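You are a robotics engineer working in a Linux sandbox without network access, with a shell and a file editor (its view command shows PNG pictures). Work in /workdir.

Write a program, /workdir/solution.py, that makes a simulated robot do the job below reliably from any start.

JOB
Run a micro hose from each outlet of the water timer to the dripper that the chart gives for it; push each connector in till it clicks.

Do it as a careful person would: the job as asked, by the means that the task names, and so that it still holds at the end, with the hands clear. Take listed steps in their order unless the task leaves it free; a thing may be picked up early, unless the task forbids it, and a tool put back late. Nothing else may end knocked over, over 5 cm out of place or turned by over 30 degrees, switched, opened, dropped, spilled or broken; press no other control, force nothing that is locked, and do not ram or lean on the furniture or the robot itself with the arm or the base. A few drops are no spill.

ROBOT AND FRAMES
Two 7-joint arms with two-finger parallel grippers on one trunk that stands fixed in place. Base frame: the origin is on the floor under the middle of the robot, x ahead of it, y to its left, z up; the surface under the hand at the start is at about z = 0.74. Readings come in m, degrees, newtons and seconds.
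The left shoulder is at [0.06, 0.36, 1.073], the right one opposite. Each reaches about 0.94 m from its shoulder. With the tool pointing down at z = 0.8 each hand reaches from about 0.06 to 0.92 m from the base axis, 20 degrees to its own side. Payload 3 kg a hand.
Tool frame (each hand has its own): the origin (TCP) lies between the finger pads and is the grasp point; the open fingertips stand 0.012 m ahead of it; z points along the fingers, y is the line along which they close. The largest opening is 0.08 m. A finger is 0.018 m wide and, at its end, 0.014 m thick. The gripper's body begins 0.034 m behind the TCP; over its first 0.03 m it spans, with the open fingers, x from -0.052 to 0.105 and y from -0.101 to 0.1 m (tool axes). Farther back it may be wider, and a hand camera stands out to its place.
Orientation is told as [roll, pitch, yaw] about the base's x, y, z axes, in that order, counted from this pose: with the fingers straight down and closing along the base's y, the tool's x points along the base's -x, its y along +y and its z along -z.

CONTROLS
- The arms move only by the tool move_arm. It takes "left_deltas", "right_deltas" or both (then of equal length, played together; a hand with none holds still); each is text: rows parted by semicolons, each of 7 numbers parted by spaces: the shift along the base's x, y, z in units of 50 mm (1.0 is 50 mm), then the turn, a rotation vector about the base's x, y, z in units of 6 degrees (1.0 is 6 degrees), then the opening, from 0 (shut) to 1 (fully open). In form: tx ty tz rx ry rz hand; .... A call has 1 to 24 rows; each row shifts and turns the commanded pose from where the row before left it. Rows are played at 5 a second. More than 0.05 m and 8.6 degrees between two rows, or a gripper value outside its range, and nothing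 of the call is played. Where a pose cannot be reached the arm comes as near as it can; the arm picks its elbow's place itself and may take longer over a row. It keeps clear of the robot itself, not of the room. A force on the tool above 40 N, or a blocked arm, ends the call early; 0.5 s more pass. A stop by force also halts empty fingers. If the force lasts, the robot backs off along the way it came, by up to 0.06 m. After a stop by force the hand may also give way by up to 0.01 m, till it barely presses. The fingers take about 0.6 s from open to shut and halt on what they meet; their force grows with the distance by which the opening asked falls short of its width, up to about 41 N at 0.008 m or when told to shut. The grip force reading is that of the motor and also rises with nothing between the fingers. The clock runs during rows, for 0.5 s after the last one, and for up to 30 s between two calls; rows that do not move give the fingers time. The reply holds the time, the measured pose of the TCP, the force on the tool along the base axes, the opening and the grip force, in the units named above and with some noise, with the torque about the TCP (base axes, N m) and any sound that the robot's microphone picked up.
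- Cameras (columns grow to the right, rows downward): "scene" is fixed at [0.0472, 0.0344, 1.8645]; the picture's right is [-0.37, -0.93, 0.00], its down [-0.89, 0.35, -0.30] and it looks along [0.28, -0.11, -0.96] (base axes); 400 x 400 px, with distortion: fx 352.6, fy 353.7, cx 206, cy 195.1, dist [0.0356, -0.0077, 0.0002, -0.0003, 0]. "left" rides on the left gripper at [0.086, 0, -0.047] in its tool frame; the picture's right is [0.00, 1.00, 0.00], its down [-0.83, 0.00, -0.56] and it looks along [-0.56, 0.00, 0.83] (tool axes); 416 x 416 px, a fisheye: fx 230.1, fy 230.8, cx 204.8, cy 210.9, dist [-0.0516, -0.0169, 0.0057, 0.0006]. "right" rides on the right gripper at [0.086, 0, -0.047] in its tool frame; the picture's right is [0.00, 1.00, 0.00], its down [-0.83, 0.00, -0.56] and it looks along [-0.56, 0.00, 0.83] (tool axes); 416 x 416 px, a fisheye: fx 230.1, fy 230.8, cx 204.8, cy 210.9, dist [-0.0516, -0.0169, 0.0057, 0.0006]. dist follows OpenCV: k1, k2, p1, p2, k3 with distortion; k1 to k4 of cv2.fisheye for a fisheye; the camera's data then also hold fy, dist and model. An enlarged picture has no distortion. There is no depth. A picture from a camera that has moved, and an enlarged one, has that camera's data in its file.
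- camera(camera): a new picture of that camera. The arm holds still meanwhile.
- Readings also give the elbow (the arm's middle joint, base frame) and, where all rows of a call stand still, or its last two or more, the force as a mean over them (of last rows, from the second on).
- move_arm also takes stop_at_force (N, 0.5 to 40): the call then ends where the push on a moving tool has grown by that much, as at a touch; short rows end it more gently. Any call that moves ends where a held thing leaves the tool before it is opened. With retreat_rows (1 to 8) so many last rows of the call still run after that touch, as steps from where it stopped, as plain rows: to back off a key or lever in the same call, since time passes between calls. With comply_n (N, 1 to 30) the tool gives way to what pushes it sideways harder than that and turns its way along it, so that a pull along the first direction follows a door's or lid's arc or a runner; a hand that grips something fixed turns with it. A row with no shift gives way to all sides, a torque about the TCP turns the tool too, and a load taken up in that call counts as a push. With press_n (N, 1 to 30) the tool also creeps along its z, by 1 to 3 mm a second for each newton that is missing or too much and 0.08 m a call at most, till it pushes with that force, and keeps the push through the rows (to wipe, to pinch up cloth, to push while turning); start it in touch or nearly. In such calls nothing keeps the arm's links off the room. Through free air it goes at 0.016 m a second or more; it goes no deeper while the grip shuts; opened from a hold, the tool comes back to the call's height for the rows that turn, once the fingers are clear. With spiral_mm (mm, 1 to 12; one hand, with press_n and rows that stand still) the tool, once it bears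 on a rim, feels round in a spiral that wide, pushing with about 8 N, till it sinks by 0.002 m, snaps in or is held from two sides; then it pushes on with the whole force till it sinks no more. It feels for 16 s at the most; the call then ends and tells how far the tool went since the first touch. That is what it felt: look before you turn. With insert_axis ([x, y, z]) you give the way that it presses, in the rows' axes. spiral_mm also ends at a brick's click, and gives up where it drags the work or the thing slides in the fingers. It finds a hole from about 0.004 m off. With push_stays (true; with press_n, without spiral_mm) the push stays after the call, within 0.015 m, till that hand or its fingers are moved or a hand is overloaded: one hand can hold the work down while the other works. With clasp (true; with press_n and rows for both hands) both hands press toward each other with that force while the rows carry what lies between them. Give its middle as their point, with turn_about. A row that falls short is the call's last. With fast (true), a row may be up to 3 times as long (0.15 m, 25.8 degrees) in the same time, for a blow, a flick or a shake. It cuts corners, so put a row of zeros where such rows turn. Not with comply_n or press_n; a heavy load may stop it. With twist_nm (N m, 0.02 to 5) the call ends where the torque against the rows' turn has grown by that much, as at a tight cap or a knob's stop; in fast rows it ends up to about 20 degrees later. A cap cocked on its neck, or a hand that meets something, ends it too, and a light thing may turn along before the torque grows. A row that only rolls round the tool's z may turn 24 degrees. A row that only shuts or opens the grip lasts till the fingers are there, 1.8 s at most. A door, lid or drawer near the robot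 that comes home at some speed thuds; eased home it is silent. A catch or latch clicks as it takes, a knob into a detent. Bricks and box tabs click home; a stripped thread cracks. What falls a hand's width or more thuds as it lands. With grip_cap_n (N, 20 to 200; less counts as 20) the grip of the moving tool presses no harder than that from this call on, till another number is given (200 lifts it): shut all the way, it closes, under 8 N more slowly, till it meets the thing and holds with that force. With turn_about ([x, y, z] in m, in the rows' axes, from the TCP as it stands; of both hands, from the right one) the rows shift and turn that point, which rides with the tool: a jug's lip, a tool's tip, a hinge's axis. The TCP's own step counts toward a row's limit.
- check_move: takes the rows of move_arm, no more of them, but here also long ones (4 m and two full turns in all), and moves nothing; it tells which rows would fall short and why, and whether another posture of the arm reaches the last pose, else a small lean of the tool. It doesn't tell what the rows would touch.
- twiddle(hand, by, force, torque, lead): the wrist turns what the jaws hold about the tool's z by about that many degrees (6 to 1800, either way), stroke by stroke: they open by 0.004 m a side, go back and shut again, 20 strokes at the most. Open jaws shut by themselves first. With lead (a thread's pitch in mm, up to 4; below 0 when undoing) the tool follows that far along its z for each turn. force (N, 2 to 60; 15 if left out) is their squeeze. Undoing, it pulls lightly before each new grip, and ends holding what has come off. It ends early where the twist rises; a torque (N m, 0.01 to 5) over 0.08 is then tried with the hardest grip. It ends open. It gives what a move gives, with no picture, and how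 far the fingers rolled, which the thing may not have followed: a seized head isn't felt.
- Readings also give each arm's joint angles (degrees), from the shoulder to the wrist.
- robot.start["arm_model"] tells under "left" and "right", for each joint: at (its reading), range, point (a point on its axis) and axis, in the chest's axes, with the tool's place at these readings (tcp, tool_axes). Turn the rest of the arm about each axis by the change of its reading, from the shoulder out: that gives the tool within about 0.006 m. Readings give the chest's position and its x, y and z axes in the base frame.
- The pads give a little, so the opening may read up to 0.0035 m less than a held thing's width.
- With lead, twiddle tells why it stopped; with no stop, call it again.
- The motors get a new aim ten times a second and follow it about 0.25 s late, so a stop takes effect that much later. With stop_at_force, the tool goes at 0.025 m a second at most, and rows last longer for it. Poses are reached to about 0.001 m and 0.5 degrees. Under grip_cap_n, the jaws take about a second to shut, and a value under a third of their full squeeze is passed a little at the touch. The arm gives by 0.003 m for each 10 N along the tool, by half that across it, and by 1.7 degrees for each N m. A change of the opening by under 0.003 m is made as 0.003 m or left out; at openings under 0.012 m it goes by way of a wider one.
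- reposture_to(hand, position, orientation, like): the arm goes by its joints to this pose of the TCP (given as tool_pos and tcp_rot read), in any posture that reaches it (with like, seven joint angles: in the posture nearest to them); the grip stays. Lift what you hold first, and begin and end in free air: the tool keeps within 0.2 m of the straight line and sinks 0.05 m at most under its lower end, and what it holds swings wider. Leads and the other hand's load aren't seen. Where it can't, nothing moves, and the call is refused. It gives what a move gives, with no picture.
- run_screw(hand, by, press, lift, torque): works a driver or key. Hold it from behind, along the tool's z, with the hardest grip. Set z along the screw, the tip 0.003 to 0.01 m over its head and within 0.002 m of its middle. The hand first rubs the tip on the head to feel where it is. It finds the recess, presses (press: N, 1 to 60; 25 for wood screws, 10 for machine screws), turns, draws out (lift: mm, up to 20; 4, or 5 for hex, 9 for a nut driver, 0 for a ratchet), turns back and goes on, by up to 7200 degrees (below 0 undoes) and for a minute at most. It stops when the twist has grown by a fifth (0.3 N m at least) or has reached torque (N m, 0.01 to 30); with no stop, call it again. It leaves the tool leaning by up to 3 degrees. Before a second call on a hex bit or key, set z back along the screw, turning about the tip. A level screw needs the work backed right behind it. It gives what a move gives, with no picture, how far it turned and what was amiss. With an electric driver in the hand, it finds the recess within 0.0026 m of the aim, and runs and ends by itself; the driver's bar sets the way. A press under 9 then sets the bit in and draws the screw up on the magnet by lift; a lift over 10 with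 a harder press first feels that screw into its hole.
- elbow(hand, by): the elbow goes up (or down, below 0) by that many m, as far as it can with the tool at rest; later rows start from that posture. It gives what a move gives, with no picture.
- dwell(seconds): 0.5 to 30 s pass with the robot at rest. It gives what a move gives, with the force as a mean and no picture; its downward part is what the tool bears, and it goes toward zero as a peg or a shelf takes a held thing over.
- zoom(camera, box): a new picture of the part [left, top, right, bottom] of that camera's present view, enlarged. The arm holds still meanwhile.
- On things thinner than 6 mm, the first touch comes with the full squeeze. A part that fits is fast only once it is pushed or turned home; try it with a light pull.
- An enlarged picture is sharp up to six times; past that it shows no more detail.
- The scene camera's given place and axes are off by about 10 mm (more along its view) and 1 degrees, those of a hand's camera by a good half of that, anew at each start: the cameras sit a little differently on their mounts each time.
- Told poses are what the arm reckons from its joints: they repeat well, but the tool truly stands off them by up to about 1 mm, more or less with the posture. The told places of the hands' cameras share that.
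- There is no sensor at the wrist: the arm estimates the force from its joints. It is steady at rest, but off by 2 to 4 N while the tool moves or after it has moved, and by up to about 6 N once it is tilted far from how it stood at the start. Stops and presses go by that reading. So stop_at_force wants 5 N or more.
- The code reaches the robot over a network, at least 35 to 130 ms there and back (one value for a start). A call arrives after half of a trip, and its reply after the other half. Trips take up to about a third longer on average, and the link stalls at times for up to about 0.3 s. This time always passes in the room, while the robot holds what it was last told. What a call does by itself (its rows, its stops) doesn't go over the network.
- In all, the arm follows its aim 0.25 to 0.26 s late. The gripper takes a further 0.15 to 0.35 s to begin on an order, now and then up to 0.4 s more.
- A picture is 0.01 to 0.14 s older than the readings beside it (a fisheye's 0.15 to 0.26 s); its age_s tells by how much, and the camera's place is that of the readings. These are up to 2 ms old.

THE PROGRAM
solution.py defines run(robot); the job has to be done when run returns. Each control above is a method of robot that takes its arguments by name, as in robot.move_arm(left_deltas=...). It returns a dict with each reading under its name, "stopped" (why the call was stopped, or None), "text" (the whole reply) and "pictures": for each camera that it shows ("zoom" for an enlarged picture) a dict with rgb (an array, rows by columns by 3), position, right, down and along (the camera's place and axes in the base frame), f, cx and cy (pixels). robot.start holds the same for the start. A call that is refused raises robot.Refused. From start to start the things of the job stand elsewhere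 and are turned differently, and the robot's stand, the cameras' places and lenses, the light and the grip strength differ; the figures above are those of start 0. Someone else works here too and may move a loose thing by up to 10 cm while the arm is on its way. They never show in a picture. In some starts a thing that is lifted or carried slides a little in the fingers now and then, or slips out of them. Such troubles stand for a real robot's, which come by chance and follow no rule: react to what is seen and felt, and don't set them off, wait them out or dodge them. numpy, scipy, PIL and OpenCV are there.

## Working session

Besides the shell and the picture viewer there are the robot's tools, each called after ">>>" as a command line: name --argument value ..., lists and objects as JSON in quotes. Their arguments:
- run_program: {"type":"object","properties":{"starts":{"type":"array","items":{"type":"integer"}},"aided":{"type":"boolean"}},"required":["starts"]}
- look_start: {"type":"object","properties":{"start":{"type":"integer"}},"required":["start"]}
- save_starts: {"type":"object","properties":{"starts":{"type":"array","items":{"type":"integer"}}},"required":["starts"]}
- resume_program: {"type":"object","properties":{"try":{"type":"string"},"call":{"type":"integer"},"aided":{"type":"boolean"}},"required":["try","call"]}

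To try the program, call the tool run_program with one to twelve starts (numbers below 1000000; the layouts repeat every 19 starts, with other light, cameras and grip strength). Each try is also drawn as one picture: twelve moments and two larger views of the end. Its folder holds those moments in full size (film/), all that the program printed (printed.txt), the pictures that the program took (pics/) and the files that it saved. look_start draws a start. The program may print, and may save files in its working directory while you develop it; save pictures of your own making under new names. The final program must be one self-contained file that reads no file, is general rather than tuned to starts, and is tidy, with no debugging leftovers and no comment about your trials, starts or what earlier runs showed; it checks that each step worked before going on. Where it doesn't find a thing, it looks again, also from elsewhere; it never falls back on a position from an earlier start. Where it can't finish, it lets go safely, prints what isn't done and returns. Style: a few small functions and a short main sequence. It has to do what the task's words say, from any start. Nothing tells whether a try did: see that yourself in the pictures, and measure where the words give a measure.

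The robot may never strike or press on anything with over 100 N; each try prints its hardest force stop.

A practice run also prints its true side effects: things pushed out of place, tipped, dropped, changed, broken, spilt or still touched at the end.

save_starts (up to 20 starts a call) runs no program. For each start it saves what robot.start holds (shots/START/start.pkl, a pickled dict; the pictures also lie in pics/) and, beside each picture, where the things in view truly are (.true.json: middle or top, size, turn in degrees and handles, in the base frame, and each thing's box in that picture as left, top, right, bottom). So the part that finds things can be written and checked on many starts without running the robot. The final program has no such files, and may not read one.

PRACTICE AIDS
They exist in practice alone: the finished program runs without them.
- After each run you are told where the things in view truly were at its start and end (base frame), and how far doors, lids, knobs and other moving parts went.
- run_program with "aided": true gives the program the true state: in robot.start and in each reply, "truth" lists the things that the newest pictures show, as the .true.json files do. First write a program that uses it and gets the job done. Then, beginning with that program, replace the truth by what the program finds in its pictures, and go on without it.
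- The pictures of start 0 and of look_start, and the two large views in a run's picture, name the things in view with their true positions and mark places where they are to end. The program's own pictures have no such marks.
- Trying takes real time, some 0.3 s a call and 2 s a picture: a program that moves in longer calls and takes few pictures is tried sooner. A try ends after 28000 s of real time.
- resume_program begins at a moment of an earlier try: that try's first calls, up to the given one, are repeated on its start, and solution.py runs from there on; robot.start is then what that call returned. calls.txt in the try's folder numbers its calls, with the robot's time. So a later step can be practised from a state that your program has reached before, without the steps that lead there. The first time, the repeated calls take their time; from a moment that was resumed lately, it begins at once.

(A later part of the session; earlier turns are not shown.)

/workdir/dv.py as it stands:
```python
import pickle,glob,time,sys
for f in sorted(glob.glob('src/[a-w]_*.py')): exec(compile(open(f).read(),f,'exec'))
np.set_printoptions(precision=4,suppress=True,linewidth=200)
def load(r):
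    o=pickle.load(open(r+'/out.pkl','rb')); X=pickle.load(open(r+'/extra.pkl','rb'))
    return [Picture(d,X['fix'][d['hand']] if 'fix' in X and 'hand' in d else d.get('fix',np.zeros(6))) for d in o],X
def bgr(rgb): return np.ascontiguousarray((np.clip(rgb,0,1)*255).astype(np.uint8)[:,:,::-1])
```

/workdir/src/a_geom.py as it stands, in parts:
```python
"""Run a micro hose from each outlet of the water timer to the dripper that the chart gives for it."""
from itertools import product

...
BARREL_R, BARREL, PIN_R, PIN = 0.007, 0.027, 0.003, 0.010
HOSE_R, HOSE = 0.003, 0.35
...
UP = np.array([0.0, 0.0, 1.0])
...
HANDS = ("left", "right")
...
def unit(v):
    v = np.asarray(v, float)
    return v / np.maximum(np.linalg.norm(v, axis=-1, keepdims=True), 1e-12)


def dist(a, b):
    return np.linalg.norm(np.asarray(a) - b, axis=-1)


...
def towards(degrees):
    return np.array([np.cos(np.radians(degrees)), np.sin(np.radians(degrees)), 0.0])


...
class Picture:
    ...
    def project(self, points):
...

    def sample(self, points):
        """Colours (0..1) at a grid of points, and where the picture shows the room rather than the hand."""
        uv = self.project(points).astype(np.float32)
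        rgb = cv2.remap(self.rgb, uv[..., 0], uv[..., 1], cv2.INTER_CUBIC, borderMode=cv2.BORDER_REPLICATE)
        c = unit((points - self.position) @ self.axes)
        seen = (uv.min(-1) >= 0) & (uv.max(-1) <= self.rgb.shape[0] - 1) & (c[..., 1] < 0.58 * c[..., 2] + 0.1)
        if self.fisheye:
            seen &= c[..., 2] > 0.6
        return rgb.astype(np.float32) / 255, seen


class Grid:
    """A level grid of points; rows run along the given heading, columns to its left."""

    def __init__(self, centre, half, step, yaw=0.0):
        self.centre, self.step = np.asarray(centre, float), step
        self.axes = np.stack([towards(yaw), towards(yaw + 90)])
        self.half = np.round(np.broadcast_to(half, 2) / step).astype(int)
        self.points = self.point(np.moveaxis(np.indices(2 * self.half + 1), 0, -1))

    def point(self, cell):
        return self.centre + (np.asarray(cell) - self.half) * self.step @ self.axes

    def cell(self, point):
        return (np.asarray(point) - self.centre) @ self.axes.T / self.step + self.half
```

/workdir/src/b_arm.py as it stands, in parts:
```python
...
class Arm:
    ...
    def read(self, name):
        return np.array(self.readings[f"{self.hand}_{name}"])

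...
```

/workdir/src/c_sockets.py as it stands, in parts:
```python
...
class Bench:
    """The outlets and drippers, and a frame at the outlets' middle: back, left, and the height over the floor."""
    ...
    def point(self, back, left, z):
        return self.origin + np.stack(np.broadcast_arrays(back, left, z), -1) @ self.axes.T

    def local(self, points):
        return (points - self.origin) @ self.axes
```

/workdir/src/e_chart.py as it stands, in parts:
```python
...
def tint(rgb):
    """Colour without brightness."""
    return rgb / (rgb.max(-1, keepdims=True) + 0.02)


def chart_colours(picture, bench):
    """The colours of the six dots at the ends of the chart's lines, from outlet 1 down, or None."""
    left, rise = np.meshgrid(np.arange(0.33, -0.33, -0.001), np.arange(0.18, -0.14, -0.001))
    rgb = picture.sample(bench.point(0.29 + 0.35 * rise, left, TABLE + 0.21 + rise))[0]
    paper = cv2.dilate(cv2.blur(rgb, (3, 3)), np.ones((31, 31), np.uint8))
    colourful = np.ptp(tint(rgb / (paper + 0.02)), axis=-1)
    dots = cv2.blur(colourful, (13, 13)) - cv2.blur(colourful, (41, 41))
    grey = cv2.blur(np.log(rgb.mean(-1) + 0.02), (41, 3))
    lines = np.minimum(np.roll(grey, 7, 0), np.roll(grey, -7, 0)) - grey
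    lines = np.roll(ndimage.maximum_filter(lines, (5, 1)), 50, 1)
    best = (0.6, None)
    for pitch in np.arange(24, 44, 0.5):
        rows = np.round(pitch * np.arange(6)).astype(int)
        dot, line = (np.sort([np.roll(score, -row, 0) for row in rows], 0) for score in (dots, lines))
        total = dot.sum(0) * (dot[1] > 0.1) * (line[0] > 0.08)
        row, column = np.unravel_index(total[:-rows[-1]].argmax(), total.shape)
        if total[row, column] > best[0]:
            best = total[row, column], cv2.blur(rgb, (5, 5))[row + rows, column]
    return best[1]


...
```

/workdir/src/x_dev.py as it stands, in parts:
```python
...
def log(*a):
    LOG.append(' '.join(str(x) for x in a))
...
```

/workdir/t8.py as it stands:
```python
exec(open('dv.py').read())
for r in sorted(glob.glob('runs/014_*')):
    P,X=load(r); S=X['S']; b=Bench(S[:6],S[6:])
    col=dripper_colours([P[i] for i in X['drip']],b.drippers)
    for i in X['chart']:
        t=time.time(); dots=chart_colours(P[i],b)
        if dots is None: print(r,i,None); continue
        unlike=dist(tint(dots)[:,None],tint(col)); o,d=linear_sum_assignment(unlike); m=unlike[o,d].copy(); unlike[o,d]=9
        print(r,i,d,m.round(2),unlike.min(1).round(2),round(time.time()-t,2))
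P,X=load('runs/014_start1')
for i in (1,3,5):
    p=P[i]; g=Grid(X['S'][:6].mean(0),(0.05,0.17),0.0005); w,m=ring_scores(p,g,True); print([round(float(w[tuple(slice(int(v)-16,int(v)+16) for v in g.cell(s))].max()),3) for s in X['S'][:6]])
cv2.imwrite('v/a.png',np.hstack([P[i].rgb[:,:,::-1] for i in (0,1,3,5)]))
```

View /workdir/v/a.png

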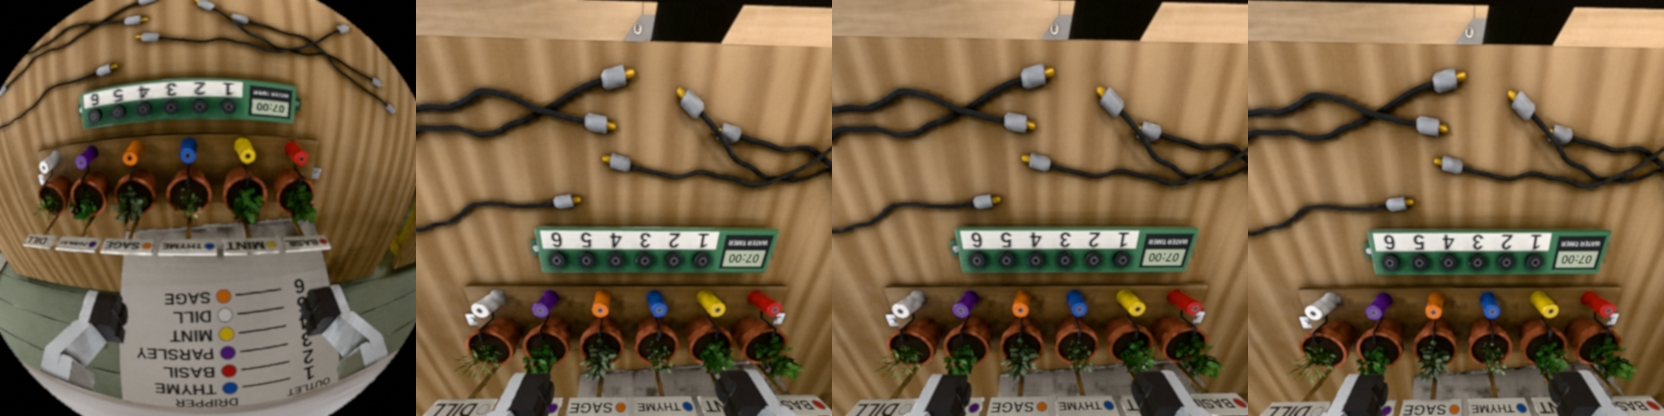

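```bash
cd /workdir && python - <<'E'
s=open('src/e_chart.py').read()
s=s.replace('''    """Colour without brightness."""
    return rgb / (rgb.max(-1, keepdims=True) + 0.02)''','''    """Colour without brightness and sheen."""
    low, high = rgb.min(-1, keepdims=True), rgb.max(-1, keepdims=True)
    return (rgb - low) / (1.4 * high - low + 0.01)''')
s=s.replace("colourful = np.ptp(tint(rgb / (paper + 0.02)), axis=-1)","colourful = 1 - (rgb / (paper + 0.02)).min(-1) / ((rgb / (paper + 0.02)).max(-1) + 0.02)")
s=s.replace('''    colourful = 1 - (rgb / (paper + 0.02)).min(-1) / ((rgb / (paper + 0.02)).max(-1) + 0.02)''','''    colourful = np.ptp(rgb / paper, axis=-1) / ((rgb / paper).max(-1) + 0.02)''').replace("np.ones((31, 31), np.uint8))\n","np.ones((31, 31), np.uint8)) + 0.02\n")
open('src/e_chart.py','w').write(s)
s=open('src/a_geom.py').read()
i=s.index('    def sample(self'); j=s.index('class Grid')
s=s[:i]+'''    def sample(self, points):
        """Colours (0..1) at a grid of points, and which of them lie in the picture."""
        uv = self.project(points).astype(np.float32)
        rgb = cv2.remap(self.rgb, uv[..., 0], uv[..., 1], cv2.INTER_CUBIC, borderMode=cv2.BORDER_REPLICATE)
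        return rgb.astype(np.float32) / 255, (uv.min(-1) >= 0) & (uv.max(-1) <= self.rgb.shape[0] - 1)


'''+s[j:]
open('src/a_geom.py','w').write(s)
E
python t8.py | head -18 | cut -c1-130 | awk 'NR%3==2'
cat > src/f_scene.py <<'E'


# ---------------------------------------------------------------- hoses and connectors
HOSE_LIKE, BARREL_LIKE, BRASS_LIKE, NOT_WOOD = range(4)
BENDS = np.array(list(product((-1, 0, 1), repeat=3)))
BENDS = np.vstack([0.09 * BENDS, 0.25 * unit(BENDS[BENDS.any(1)])])


def ramp(value, low, high):
    return np.clip((value - low) / (high - low), 0, 1)


def evidence(picture, bench):
    """Four maps of a whole view: hose, grey barrel, brass, anything but bare wood; nan where the room is hidden."""
    logs = np.log(picture.rgb.astype(np.float32) / 255 + 0.03)
    rgb, seen = picture.sample(Grid(bench.point(-0.13, 0, bench.table), (0.08, 0.5), 0.005, bench.yaw).points)
    red, green, blue = np.moveaxis(logs - np.log(np.median(rgb[seen], 0) + 0.03), -1, 0)
    bright = logs.max(-1)
    dark = cv2.morphologyEx(bright, cv2.MORPH_CLOSE, np.ones((15, 15), np.uint8)) - bright
    hose = ramp(cv2.GaussianBlur(dark, (0, 0), 0.8), 0.25, 1.0)
    barrel = ramp(blue - red, 0.15, 0.4) * ramp(blue, -0.4, 0.0) * ramp(2 * green - red - blue, 0.4, 0.2)
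    brass = ramp(red - blue, 0.2, 0.55) * ramp(green - blue, 0.2, 0.5) * ramp(red, -0.7, -0.3)
    other = np.max([ramp(dark, 0.45, 0.75), ramp(blue - red, 0.2, 0.4), brass, ramp(red, -0.8, -1.1)], 0)
    maps = np.stack([hose, barrel, brass, other])
    x, y = np.meshgrid(*((np.arange(len(bright))[:, None] - picture.middle) / picture.focal).T)
    maps[:, (np.hypot(x, y) > 0.95) | (y > 0.58) | (y > 0.27) & (abs(x) > 0.28)] = np.nan
    return maps


@dataclass
class Connector:
    """A connector: the middle of its barrel's front face, and the way its pin points."""
    front: np.ndarray
    way: np.ndarray

    def at(self, along):
        return self.front + np.multiply.outer(along, self.way)


class Scene:
    """What several whole views, taken from different places, tell about points in space."""

    def __init__(self, pictures, bench):
        self.bench, self.views = bench, [(p, evidence(p, bench)) for p in pictures]

    def shows(self, kind, points):
        """How well all views that see the points agree on that kind of thing there (0..1)."""
        values = np.array([ndimage.map_coordinates(maps[kind], np.moveaxis(p.project(points), -1, 0)[::-1],
                                                   order=1, cval=np.nan) for p, maps in self.views])
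        count = np.isfinite(values).sum(0)
        least = np.nan_to_num(values, nan=1.0).min(0)
        if kind == NOT_WOOD:
            return least
        return (least + np.nansum(values, 0) / np.maximum(count, 1)) / 2 * (count > 1)

    def likeness(self, fronts, ways):
        """How much it looks like a connector with its hose, for each front and way."""
        def part(kind, alongs, aside=0.0):
            points = fronts + aside * unit(np.cross(UP, ways)) + np.multiply.outer(alongs, ways)
            return self.shows(kind, points).mean(0)

        barrel = part(BARREL_LIKE, [-0.004, -0.013, -0.022])
        beside = part(BARREL_LIKE, [-0.013], 0.012) + part(BARREL_LIKE, [-0.013], -0.012)
        return barrel * (1 - beside / 2) * (1 + part(BRASS_LIKE, [0.004, 0.007]) + part(HOSE_LIKE, [-0.034, -0.041])) / 3

    def connector_at(self, point):
        """The best fitting connector near the point, and its likeness."""
        ways = unit([towards(a) + slope * UP for a in range(0, 360, 15) for slope in (-0.6, 0, 0.6)])
        fronts, rng = point + 0.013 * ways, np.random.default_rng(0)
        for spread in (1.0, 0.7, 0.4, 0.2):
            best = np.argsort(-self.likeness(fronts, ways))[:6]
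            noise = spread * rng.normal(size=(2, 300, 3)) * (np.arange(300) >= 6)[:, None]
            middles = np.tile(fronts[best] - 0.013 * ways[best], (50, 1)) + 0.003 * noise[0]
            ways = unit(np.tile(ways[best], (50, 1)) + 0.2 * noise[1])
            fronts = middles + 0.013 * ways
        likeness = self.likeness(fronts, ways)
        best = np.argsort(-likeness)[:20]
        return Connector(fronts[best].mean(0), unit(ways[best].mean(0))), likeness.max()

    def loose_connectors(self):
        """The connectors that lie on or just over the table."""
        level = Grid(self.bench.point(-0.02, 0, self.bench.table), (0.24, 0.68), 0.005, self.bench.yaw).points
        points = level + np.multiply.outer(np.arange(0.008, 0.05, 0.008), UP)[:, None, None]
        grey = ndimage.uniform_filter(self.shows(BARREL_LIKE, points), (1, 3, 3))
        peaks = np.argwhere((grey > 0.35) & (grey == ndimage.maximum_filter(grey, (7, 3, 3))))
        seeds = points[tuple(peaks.T)]
        found = []
        for c, likeness in sorted(map(self.connector_at, seeds[self.bench.free(seeds)]), key=lambda fit: -fit[1]):
            if likeness > 0.42 and all(dist(c.at(-0.013), other.at(-0.013)) > 0.013 for other in found):
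                found.append(c)
        return found

    def trace(self, connector, beam=500):
        """Follow the hose from a connector to its other end: its line, and the connector there."""
        step = HOSE / 50
        lines, heads, scores = connector.at([-BARREL])[None], -connector.way[None], np.zeros(1)
        for _ in range(50):
            ways = unit(heads[:, None] + BENDS)
            points = (lines[:, -1:] + step * ways).reshape(-1, 3)
            totals = (scores[:, None] - 5 * dist(ways, heads[:, None]) ** 2).ravel() + self.shows(HOSE_LIKE, points)
            totals -= 500 * np.maximum(self.bench.table + 0.002 - points[:, 2], 0)
            order = np.argsort(-totals)[:12 * beam]
            cells = np.round(np.hstack([points[order] / 0.003, ways.reshape(-1, 3)[order] / 0.3])).astype(np.int64)
            keep = order[np.sort(np.unique(cells @ 1000 ** np.arange(6), return_index=True)[1])[:beam]]
            lines = np.concatenate([lines[keep // len(BENDS)], points[keep, None]], 1)
            heads, scores = ways.reshape(-1, 3)[keep], totals[keep]
        best = np.argmax(scores + 10 * self.likeness(lines[:, -1] + BARREL * heads, heads))
        return lines[best], Connector(lines[best, -1] + BARREL * heads[best], heads[best])
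E
sed -i 's/^from itertools import product/from dataclasses import dataclass\nfrom itertools import product/' src/a_geom.py
cat >> src/c_sockets.py <<'E'

    def ground(self, points):
        """The height of the fixed things under the points: table, timer with its outlets, rack with its plants."""
        back, left, _ = np.moveaxis(self.local(points), -1, 0)
        timer = (back > -0.047) & (back < 0.024) & (left > -0.137) & (left < 0.212)
        tabs = (abs(back + 0.011) < 0.016) & (left > -0.162) & (left < 0.237)
        outlets = (abs(back) < 0.012) & (abs(left) < 0.117)
        rack = (back > 0.05) & (abs(left) < 0.31)
        drippers = rack & (back > 0.06) & (abs(left) < 0.27)
        plants = rack & (back > 0.095)
        return self.table + np.select([plants, drippers, outlets, timer, tabs | rack], [0.2, 0.061, 0.045, 0.034, 0.014])

    def free(self, points):
        return points[..., 2] > self.ground(points) + 0.003
E
cat >> dv.py <<'E'
def draw(p,conns=(),lines=(),k=2):
    im=cv2.resize(p.rgb[:,:,::-1],None,fx=k,fy=k,interpolation=cv2.INTER_CUBIC)
    px=lambda q:np.round((p.project(q)+0.5)*k-0.5).astype(np.int32)
    cols=[(0,0,255),(0,255,0),(255,0,0),(0,255,255),(255,0,255),(255,255,0)]
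    for i,l in enumerate(lines): cv2.polylines(im,[px(l)],False,cols[i%6],1)
    for i,c in enumerate(conns):
        a,b=px(c.at([-BARREL,PIN])); cv2.line(im,tuple(a),tuple(b),(0,0,255),1); cv2.putText(im,str(i),tuple(b+[3,-3]),0,.45,(255,255,255),1)
    return im
E
cat > t9.py <<'E'
exec(open('dv.py').read())
ims=[]
for r in sorted(glob.glob('runs/014_*')):
    P,X=load(r); S=X['S']; b=Bench(S[:6],S[6:]); T=np.array([t['centre'] for t in X['truth'].values() if 'conn' in t['name']])
    row=[]
    for h in HANDS:
        t=time.time(); sc=Scene([P[i] for i in X['over'][h]],b); C=sc.loose_connectors(); t1=time.time()-t
        side=1 if h=='left' else -1
        L=[sc.trace(c) for c in C if side*b.local(c.front)[1]>0.2]
        print(r,h,len(C),'%.1f %.1f'%(t1,time.time()-t),[(round(float(sc.likeness(c.front,c.way)),2) if 0 else round(float(sc.likeness(c.front[None],c.way[None])[0]),2),int(1000*dist(T,c.at(-0.0085)).min()),int(np.degrees(np.arcsin(c.way[2])))) for c in C],[int(1000*min(dist(e.front,c.front) for c in C)) for l,e in L])
        row.append(draw(P[X['over'][h][3]],C,[l for l,e in L])[40:440])
    ims.append(np.hstack(row))
cv2.imwrite('v/a.png',np.vstack(ims[:4]))
E
python t9.py
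```

```text
runs/014_start0 14 [2 0 4 1 5 3] [0.   0.01 0.07 0.01 0.14 0.02] [0.42 0.28 0.46 0.25 0.54 0.24] 1.24
runs/014_start1 18 [2 0 4 1 5 3] [0.03 0.01 0.08 0.03 0.07 0.02] [0.45 0.27 0.47 0.26 0.6  0.22] 1.29
runs/014_start11 14 [2 0 4 1 5 3] [0.02 0.02 0.13 0.12 0.14 0.09] [0.41 0.2  0.47 0.31 0.44 0.18] 1.27
runs/014_start12 14 [2 0 4 1 5 3] [0.02 0.02 0.07 0.11 0.14 0.1 ] [0.4  0.24 0.39 0.34 0.52 0.18] 1.34
runs/014_start16 14 [2 0 4 1 5 3] [0.01 0.02 0.07 0.05 0.09 0.04] [0.45 0.22 0.5  0.25 0.44 0.18] 1.34
runs/014_start8 14 [2 0 4 1 5 3] [0.02 0.01 0.08 0.03 0.09 0.04] [0.41 0.28 0.45 0.27 0.61 0.22] 1.36
runs/014_start0 left 19 0.7 1.9 [(1.0, 3, 0), (0.98, 6, -4), (0.93, 2, 0), (0.9, 5, -9), (0.77, 3, 7), (0.78, 66, 10), (0.75, 2, 4), (0.74, 2, 0), (0.74, 1, 0), (0.62, 4, -12), (0.55, 30, -24), (0.49, 83, -51), (0.47, 129, 35), (0.5, 103, -39), (0.5, 121, -28), (0.49, 153, -33), (0.48, 83, -59), (0.05, 141, 50), (0.43, 105, 18)] [10, 8, 13]
runs/014_start0 right 17 0.6 2.0 [(0.96, 3, 8), (0.89, 3, 0), (0.73, 139, 0), (0.73, 2, 9), (0.71, 2, 7), (0.71, 3, 2), (0.7, 1, 3), (0.7, 68, 2), (0.66, 5, 2), (0.64, 2, -9), (0.54, 178, 34), (0.49, 178, 36), (0.47, 113, -17), (0.45, 103, 42), (0.42, 157, 30), (0.44, 95, -41), (0.42, 89, 38)] [10, 10, 6]
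runs/014_start1 left 15 0.6 1.9 [(1.0, 2, 13), (1.0, 2, 1), (0.98, 85, 3), (0.79, 1, 0), (0.7, 3, 6), (0.75, 1, 3), (0.73, 3, 3), (0.73, 1, -7), (0.72, 4, 10), (0.52, 162, 23), (0.5, 106, -36), (0.25, 101, -6), (0.49, 117, 34), (0.45, 121, -48), (0.43, 135, 29)] [13, 17, 16]
runs/014_start1 right 11 0.5 1.8 [(0.83, 2, 0), (0.78, 3, -10), (0.72, 1, 4), (0.69, 86, 6), (0.67, 1, 2), (0.65, 123, 6), (0.6, 1, -1), (0.6, 2, 2), (0.59, 10, -22), (0.47, 132, -7), (0.43, 169, 33)] [13, 7, 10]
runs/014_start11 left 11 0.7 1.9 [(0.82, 6, -10), (0.73, 3, -5), (0.7, 74, 6), (0.69, 1, 0), (0.69, 0, -4), (0.69, 3, -7), (0.67, 4, 12), (0.66, 2, 5), (0.66, 2, 2), (0.45, 128, 30), (0.43, 164, 22)] [11, 8, 11]
runs/014_start11 right 11 0.4 1.6 [(0.89, 1, 6), (0.88, 2, 1), (0.75, 4, 9), (0.72, 1, -2), (0.72, 72, 2), (0.7, 4, 12), (0.68, 98, 6), (0.68, 2, -3), (0.66, 1, 0), (0.46, 89, -68), (0.46, 107, -68)] [8, 11, 6]
runs/014_start12 left 11 0.6 1.9 [(0.92, 3, 3), (0.81, 9, 16), (0.75, 2, -6), (0.73, 2, 8), (0.72, 1, -2), (0.71, 1, 0), (0.67, 1, -1), (0.65, 47, 6), (0.55, 3, 10), (0.45, 70, -45), (0.45, 53, -45)] [10, 8, 57]
runs/014_start12 right 12 0.5 1.8 [(0.85, 4, 7), (0.81, 2, -7), (0.71, 2, 4), (0.7, 78, 0), (0.69, 5, 7), (0.69, 6, 13), (0.65, 2, 5), (0.65, 43, 0), (0.64, 4, -3), (0.55, 4, 3), (0.47, 77, -40), (0.41, 183, 35)] [7, 8, 11]
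runs/014_start16 left 14 0.4 1.7 [(0.99, 3, 1), (0.96, 3, 0), (0.86, 53, 2), (0.77, 6, 10), (0.75, 1, 4), (0.75, 0, -11), (0.74, 1, -2), (0.72, 1, -1), (0.73, 2, 2), (0.58, 84, -19), (0.55, 101, 52), (0.51, 113, 51), (0.48, 107, -21), (0.45, 117, -28)] [14, 6, 14]
runs/014_start16 right 16 0.5 1.8 [(0.97, 5, 16), (0.9, 6, -8), (0.85, 56, -7), (0.9, 3, 0), (0.87, 3, 2), (0.75, 2, 1), (0.75, 79, 11), (0.71, 3, 8), (0.73, 4, 8), (0.57, 139, 4), (0.47, 64, -42), (0.44, 64, 35), (0.44, 80, 41), (0.44, 74, -54), (0.43, 73, -31), (0.41, 110, 31)] [15, 7, 12]
runs/014_start8 left 14 0.8 2.1 [(1.0, 3, -2), (0.99, 82, 3), (0.95, 2, 4), (0.75, 4, 12), (0.74, 3, 6), (0.74, 1, 1), (0.73, 1, 0), (0.73, 2, 2), (0.72, 1, 2), (0.48, 85, -35), (0.44, 109, -24), (0.44, 75, -39), (0.44, 138, -26), (0.42, 119, 53)] [8, 11, 7]
runs/014_start8 right 12 0.6 1.7 [(0.81, 6, 9), (0.78, 3, 2), (0.75, 81, 12), (0.71, 5, 7), (0.72, 3, 1), (0.73, 4, 13), (0.7, 44, 0), (0.66, 5, 11), (0.67, 4, 0), (0.66, 6, 9), (0.44, 98, -65), (0.42, 90, 25)] [9, 13, 13]
```

View /workdir/v/a.png

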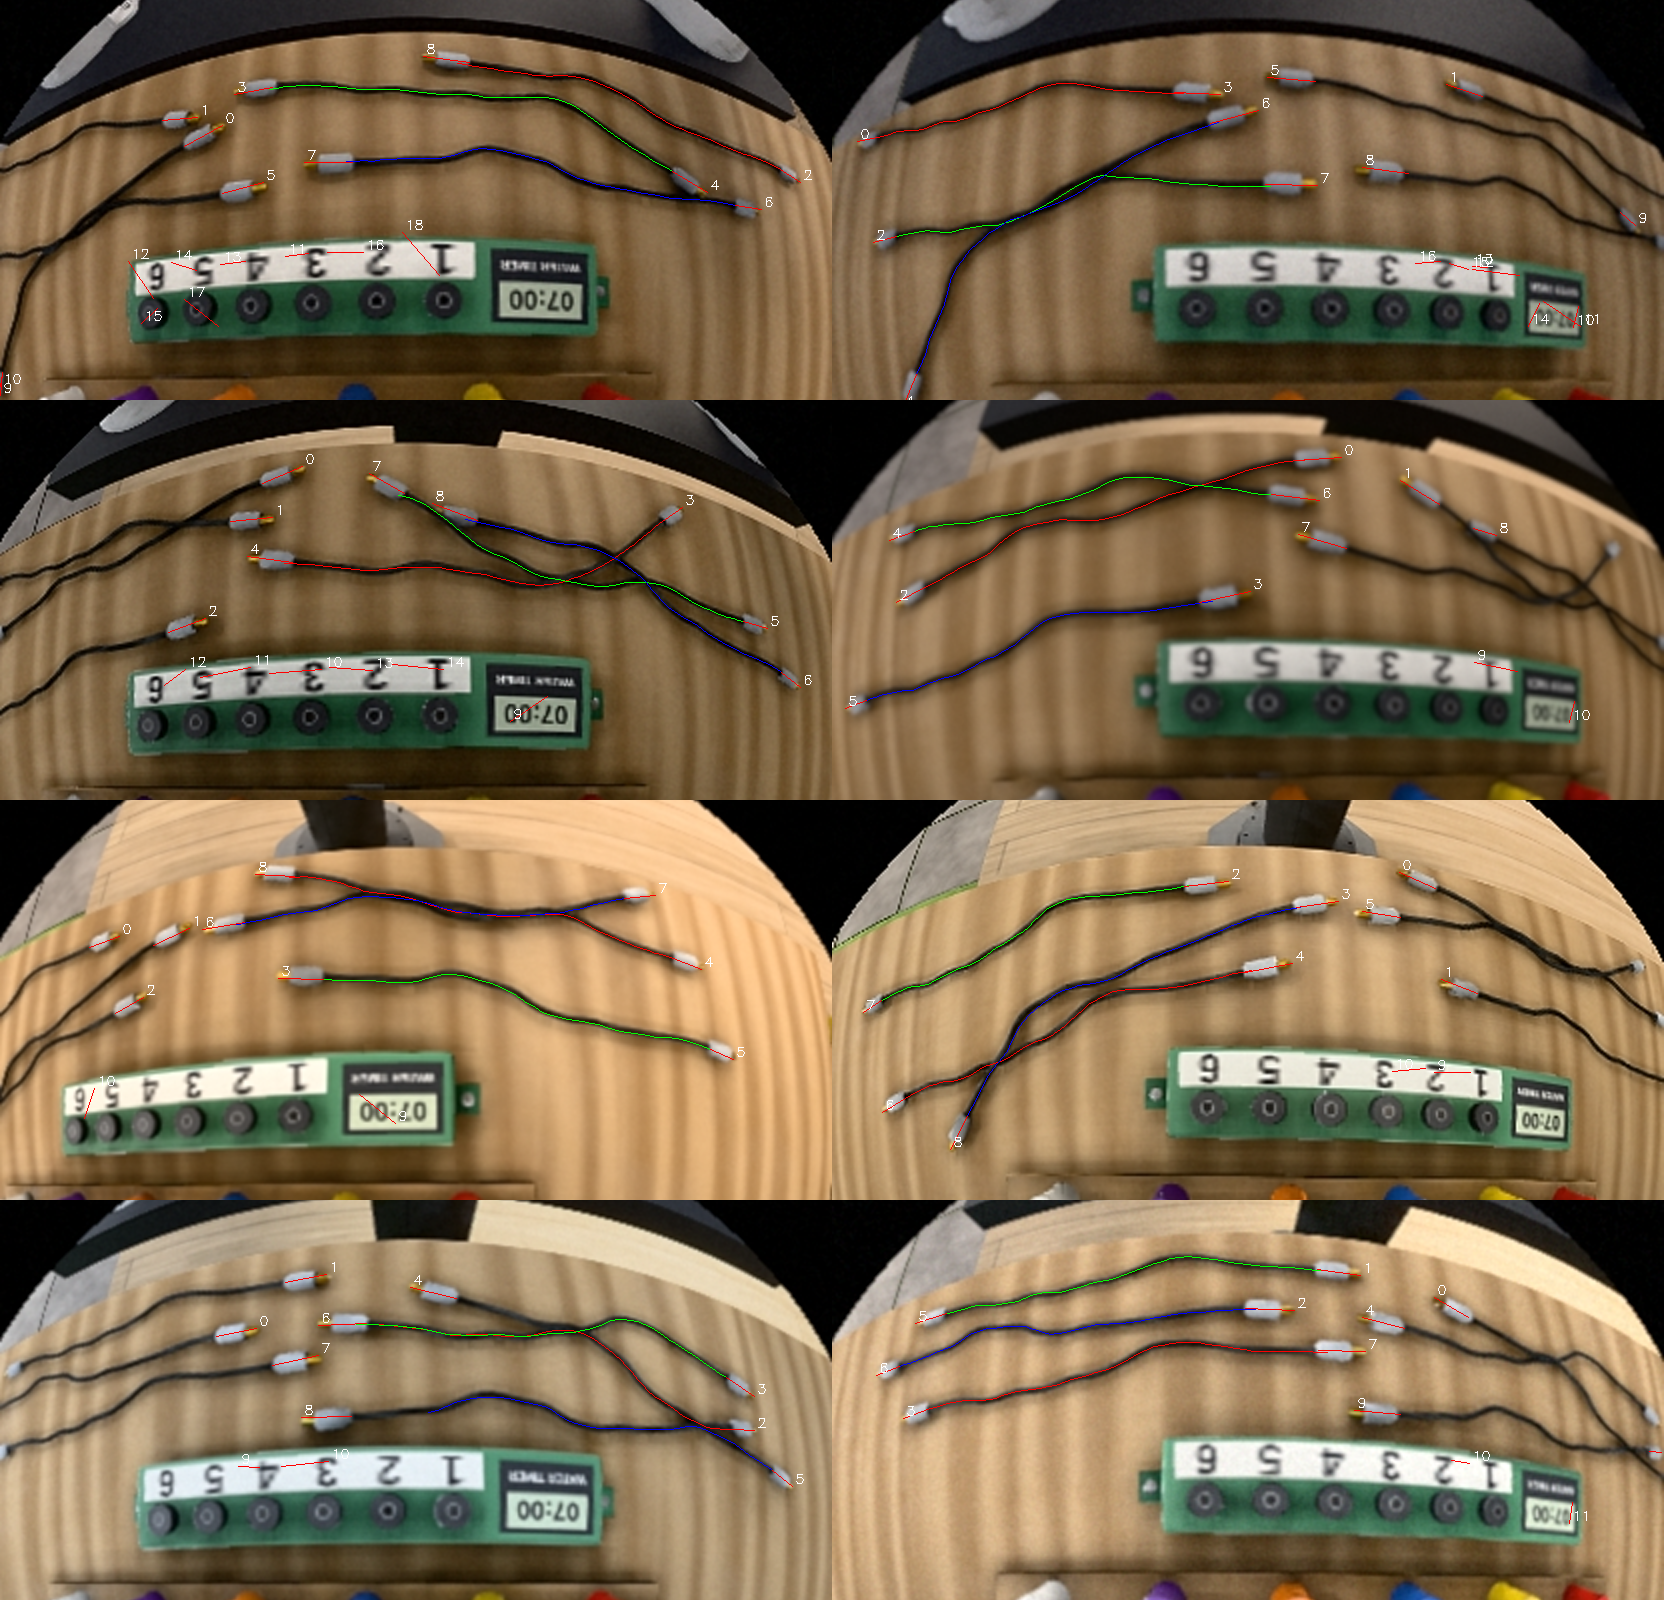

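```bash
cd /workdir && cat > src/g_fit.py <<'E'


# ---------------------------------------------------------------- a connector from close by
PIN_SHAPE = [(0.0, PIN_R), (0.0083, PIN_R), (PIN, 0.0021)]
BARREL_SHAPE = [(0.0, 0.006), (-0.001, BARREL_R), (-0.024, BARREL_R), (-BARREL, 0.0045)]


def outline(picture, connector, shape):
    """Evenly spread points of a round part that lie on its outline in the picture."""
    side = unit(np.cross(connector.way, connector.front - picture.position))
    angles = np.radians(np.arange(0, 360, 5))
    circle = np.outer(np.cos(angles), side) + np.outer(np.sin(angles), np.cross(connector.way, side))
    points = np.vstack([connector.at(along) + radius * circle for along, radius in shape])
    hull = cv2.convexHull(picture.project(points).astype(np.float32), returnPoints=False)[:, 0]
    points = points[np.append(hull, hull[0])]
    length = np.append(0, np.cumsum(dist(points[1:], points[:-1])))
    return np.stack([np.interp(np.arange(0, length[-1], 0.0006), length, column) for column in points.T], 1)


def edges(picture, points, reach, brass):
    """Where the part's edge is found across each outline point: normals, pixels, and whether it is distinct."""
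    pixels = picture.project(points)
    normals = unit((np.roll(pixels, -1, 0) - np.roll(pixels, 1, 0))[:, ::-1] * [1, -1])
    span = int(reach * picture.focal[0] / dist(points[0], picture.position)) + 7
    across = (pixels[:, None] + np.arange(-span, span + 1)[:, None] * normals[:, None]).astype(np.float32)
    rgb = cv2.remap(cv2.GaussianBlur(picture.rgb.astype(np.float32), (0, 0), 0.8), across[..., 0], across[..., 1],
                    cv2.INTER_LINEAR, borderMode=cv2.BORDER_REPLICATE)
    warm = (rgb[..., 0] + rgb[..., 1]) / 2 if not brass else rgb[..., :2].min(-1)
    warm = (warm - rgb[..., 2]) / (warm + rgb[..., 2] + 20)
    inner, outer = warm[:, 3:-7], warm[:, 7:-3]
    step = (inner - outer) * ramp(inner, 0.3, 0.5) if brass else 2 * (outer - inner) * ramp(inner, 0.15, 0.05)
    rows, best = np.arange(len(points))[:, None], step.argmax(1) + 5
    near = rgb[rows, best[:, None] + np.arange(-4, 5)]
    change = near[:, :1] - near[:, -1:]
    inside = np.clip(((near - near[:, -1:]) * change).sum(-1) / ((change ** 2).sum(-1) + 1e-6), 0, 1).sum(1)
    return normals, pixels + normals * (best - span + inside - 4.5)[:, None], step.max(1) > 0.14


def covers(picture, points, others):
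    hull = picture.project(points).astype(np.float32)
    return np.array([cv2.pointPolygonTest(hull, tuple(p), True) > -3 for p in picture.project(others)])


def fit_connector(pictures, guess, reach, shown=BARREL):
    """Fit a connector's outline to close views; also gives the shares of its pin's and barrel's outline that match."""
    c = guess
    for reach in np.geomspace(reach, 0.0006, 7):
        marks = []
        for p in pictures:
            pin, barrel = outline(p, c, PIN_SHAPE), outline(p, c, BARREL_SHAPE)
            facing = c.way @ (p.position - c.front) > 0
            for points, brass, visible in [(pin, True, facing | ~covers(p, barrel, pin)),
                                           (barrel, False, ~covers(p, pin, barrel))]:
                visible = visible & ((points - c.front) @ c.way > -shown)
                marks.append((p, points[visible], *[part[visible] for part in edges(p, points, reach, brass)]))

        def moved(x):
            return Connector(c.front + x[:3], Rotation.from_rotvec(x[3:]).apply(c.way))

        def misses(x):
            return [((p.project(c.front + x[:3] + Rotation.from_rotvec(x[3:]).apply(points - c.front)) - pixels)
                     * normals).sum(1) * dist(c.front, p.position) / p.focal[0] + np.where(distinct, 0, 1)
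                    for p, points, normals, pixels, distinct in marks]

        def errors(x):
            return np.concatenate([*[m / (0.2 * reach) for m in misses(x)], x[:3] / 0.004, x[3:] / 0.2])

        x = least_squares(errors, np.zeros(6), loss="cauchy", x_scale=[0.001] * 3 + [0.05] * 3, max_nfev=8).x
        matches, c = [abs(m) < 0.0004 for m in misses(x)], moved(x)
    return c, np.concatenate(matches[::2]).mean(), np.concatenate(matches[1::2]).mean()
E
cat >> dv.py <<'E'
def drawfit(p,c,size=416):
    im=cv2.resize(p.rgb[:,:,::-1],None,fx=2,fy=2,interpolation=cv2.INTER_CUBIC)
    for sh,col in((PIN_SHAPE,(255,0,0)),(BARREL_SHAPE,(0,0,255))):
        for q in (p.project(outline(p,c,sh))+0.5)*2-0.5: cv2.circle(im,tuple(np.round(q*8).astype(int)),12,col,-1,cv2.LINE_AA,3)
    return cv2.resize(im,(size,size),interpolation=cv2.INTER_AREA)
E
cat > t10.py <<'E'
exec(open('dv.py').read())
ims=[]; rng=np.random.default_rng(1)
for r in sorted(glob.glob('runs/013_*')):
    P,X=load(r); p,d=X['pick']; pics=[P[i] for i in X['close']]; row=[]
    for k in range(3):
        g=Connector(p+d*0.0085+rng.normal(size=3)*0.003,unit(d+rng.normal(size=3)*0.12))
        t=time.time(); c,a,b=fit_connector(pics,g,0.008); print(r,(c.at(-0.0085)-p)*1000,c.way,'%.2f %.2f %.1fs'%(a,b,time.time()-t))
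    row+=[drawfit(q,c) for q in pics]
    for i in X['hand']:
        q,R=P[i].data['pose']; g=Connector(q+R@[0.006,0,0.0195]+rng.normal(size=3)*0.001,unit(R@unit([1,0,1])+rng.normal(size=3)*0.05))
        c,a,b=fit_connector([P[i]],g,0.004,0.008); w=R.T@c.way
        print('   hand',R.T@(c.at(PIN)-q)*1000,'%.1f %.1f'%(np.degrees(np.arctan2(w[0],w[2])),np.degrees(w[1])),'%.2f %.2f'%(a,b))
        if i!=X['hand'][1]: row.append(drawfit(P[i],c))
    ims.append(np.hstack(row))
cv2.imwrite('v/a.png',np.vstack(ims[:4]))
E
python t10.py
```

```text
runs/013_start0 [-1.23   -0.825   0.9194] [-0.094  -0.9935  0.0646] 0.68 0.51 0.2s
runs/013_start0 [-1.2369 -0.8138  0.8364] [-0.0932 -0.9935  0.0653] 0.70 0.51 0.2s
runs/013_start0 [-1.235  -0.8295  0.9921] [-0.0931 -0.9939  0.0589] 0.71 0.51 0.2s
   hand [22.6656  0.8973 20.77  ] 45.3 -1.5 0.98 0.82
   hand [27.9698  1.6904 14.2671] 22.9 0.9 0.93 0.61
   hand [22.6382 -0.0375 20.678 ] 51.4 -1.1 1.00 0.18
runs/013_start1 [ 2.1936 -0.6194  4.08  ] [-0.1504 -0.9649  0.2152] 0.35 0.51 0.1s
runs/013_start1 [ 2.1189 -0.5193  3.8916] [-0.1496 -0.9657  0.2124] 0.35 0.51 0.1s
runs/013_start1 [ 2.1504 -0.5516  3.8423] [-0.1498 -0.9656  0.2126] 0.37 0.50 0.1s
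   hand [25.6786 -1.9956 22.8706] 44.6 0.6 0.84 0.78
   hand [25.165  -2.3373 23.1519] 45.9 0.3 0.82 0.84
   hand [25.183  -1.7113 22.0729] 49.5 0.1 0.85 0.08
runs/013_start11 [0.9484 0.2084 1.2874] [ 0.0731 -0.9937  0.0846] 0.56 0.50 0.1s
runs/013_start11 [0.9521 0.139  1.2585] [ 0.0739 -0.9922  0.1001] 0.56 0.46 0.1s
runs/013_start11 [0.9527 0.1973 1.3419] [ 0.0733 -0.9935  0.0867] 0.56 0.50 0.1s
   hand [21.0184 -0.5767 18.6241] 41.2 1.5 0.91 0.38
   hand [20.1623 -0.7861 20.1659] 47.0 0.9 0.93 0.59
   hand [24.3375 -0.4244 14.5041] 81.0 0.2 0.94 0.06
runs/013_start12 [-0.9593 -0.4158  6.3372] [-0.2668 -0.9267  0.2646] 0.66 0.72 0.1s
runs/013_start12 [-0.9606 -0.4229  6.3502] [-0.2665 -0.9265  0.2657] 0.65 0.73 0.1s
runs/013_start12 [-0.9615 -0.4636  6.5286] [-0.2669 -0.9255  0.2688] 0.65 0.70 0.1s
   hand [18.9909 -0.1059 21.2514] 45.3 -0.3 0.92 0.76
   hand [19.2586 -0.1158 21.4327] 45.9 -0.2 0.93 0.76
   hand [18.8466 -0.2544 20.7671] 55.3 -2.2 1.00 0.24
runs/013_start16 [ 0.1781 -3.3457  4.3167] [ 0.0937 -0.9856  0.1411] 0.55 0.66 0.1s
runs/013_start16 [ 0.1982 -3.3913  4.3865] [ 0.093  -0.9852  0.1436] 0.54 0.69 0.1s
runs/013_start16 [ 0.1875 -3.3647  4.3376] [ 0.093  -0.985   0.1451] 0.56 0.68 0.1s
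   hand [24.6177  0.0087 20.6846] 44.7 -0.3 1.00 0.47
   hand [23.8392 -0.2856 20.8786] 44.7 -0.4 1.00 0.67
   hand [25.5818 -0.0066 20.157 ] 49.0 -0.7 0.98 0.06
runs/013_start8 [ 2.0525 -0.9933  3.2423] [ 0.0029 -0.9925  0.122 ] 0.56 0.73 0.1s
runs/013_start8 [ 2.0573 -1.0105  3.1926] [ 0.0016 -0.9913  0.1315] 0.58 0.68 0.1s
runs/013_start8 [ 2.0592 -1.0072  3.1962] [ 0.0015 -0.9909  0.1347] 0.58 0.68 0.1s
   hand [22.2745 -3.1331 20.2542] 44.0 -0.2 0.94 0.51
   hand [22.4817 -3.0545 20.3874] 44.1 -0.3 0.76 0.88
   hand [26.252  -3.2997 15.8505] 83.9 -2.4 0.82 0.26
```

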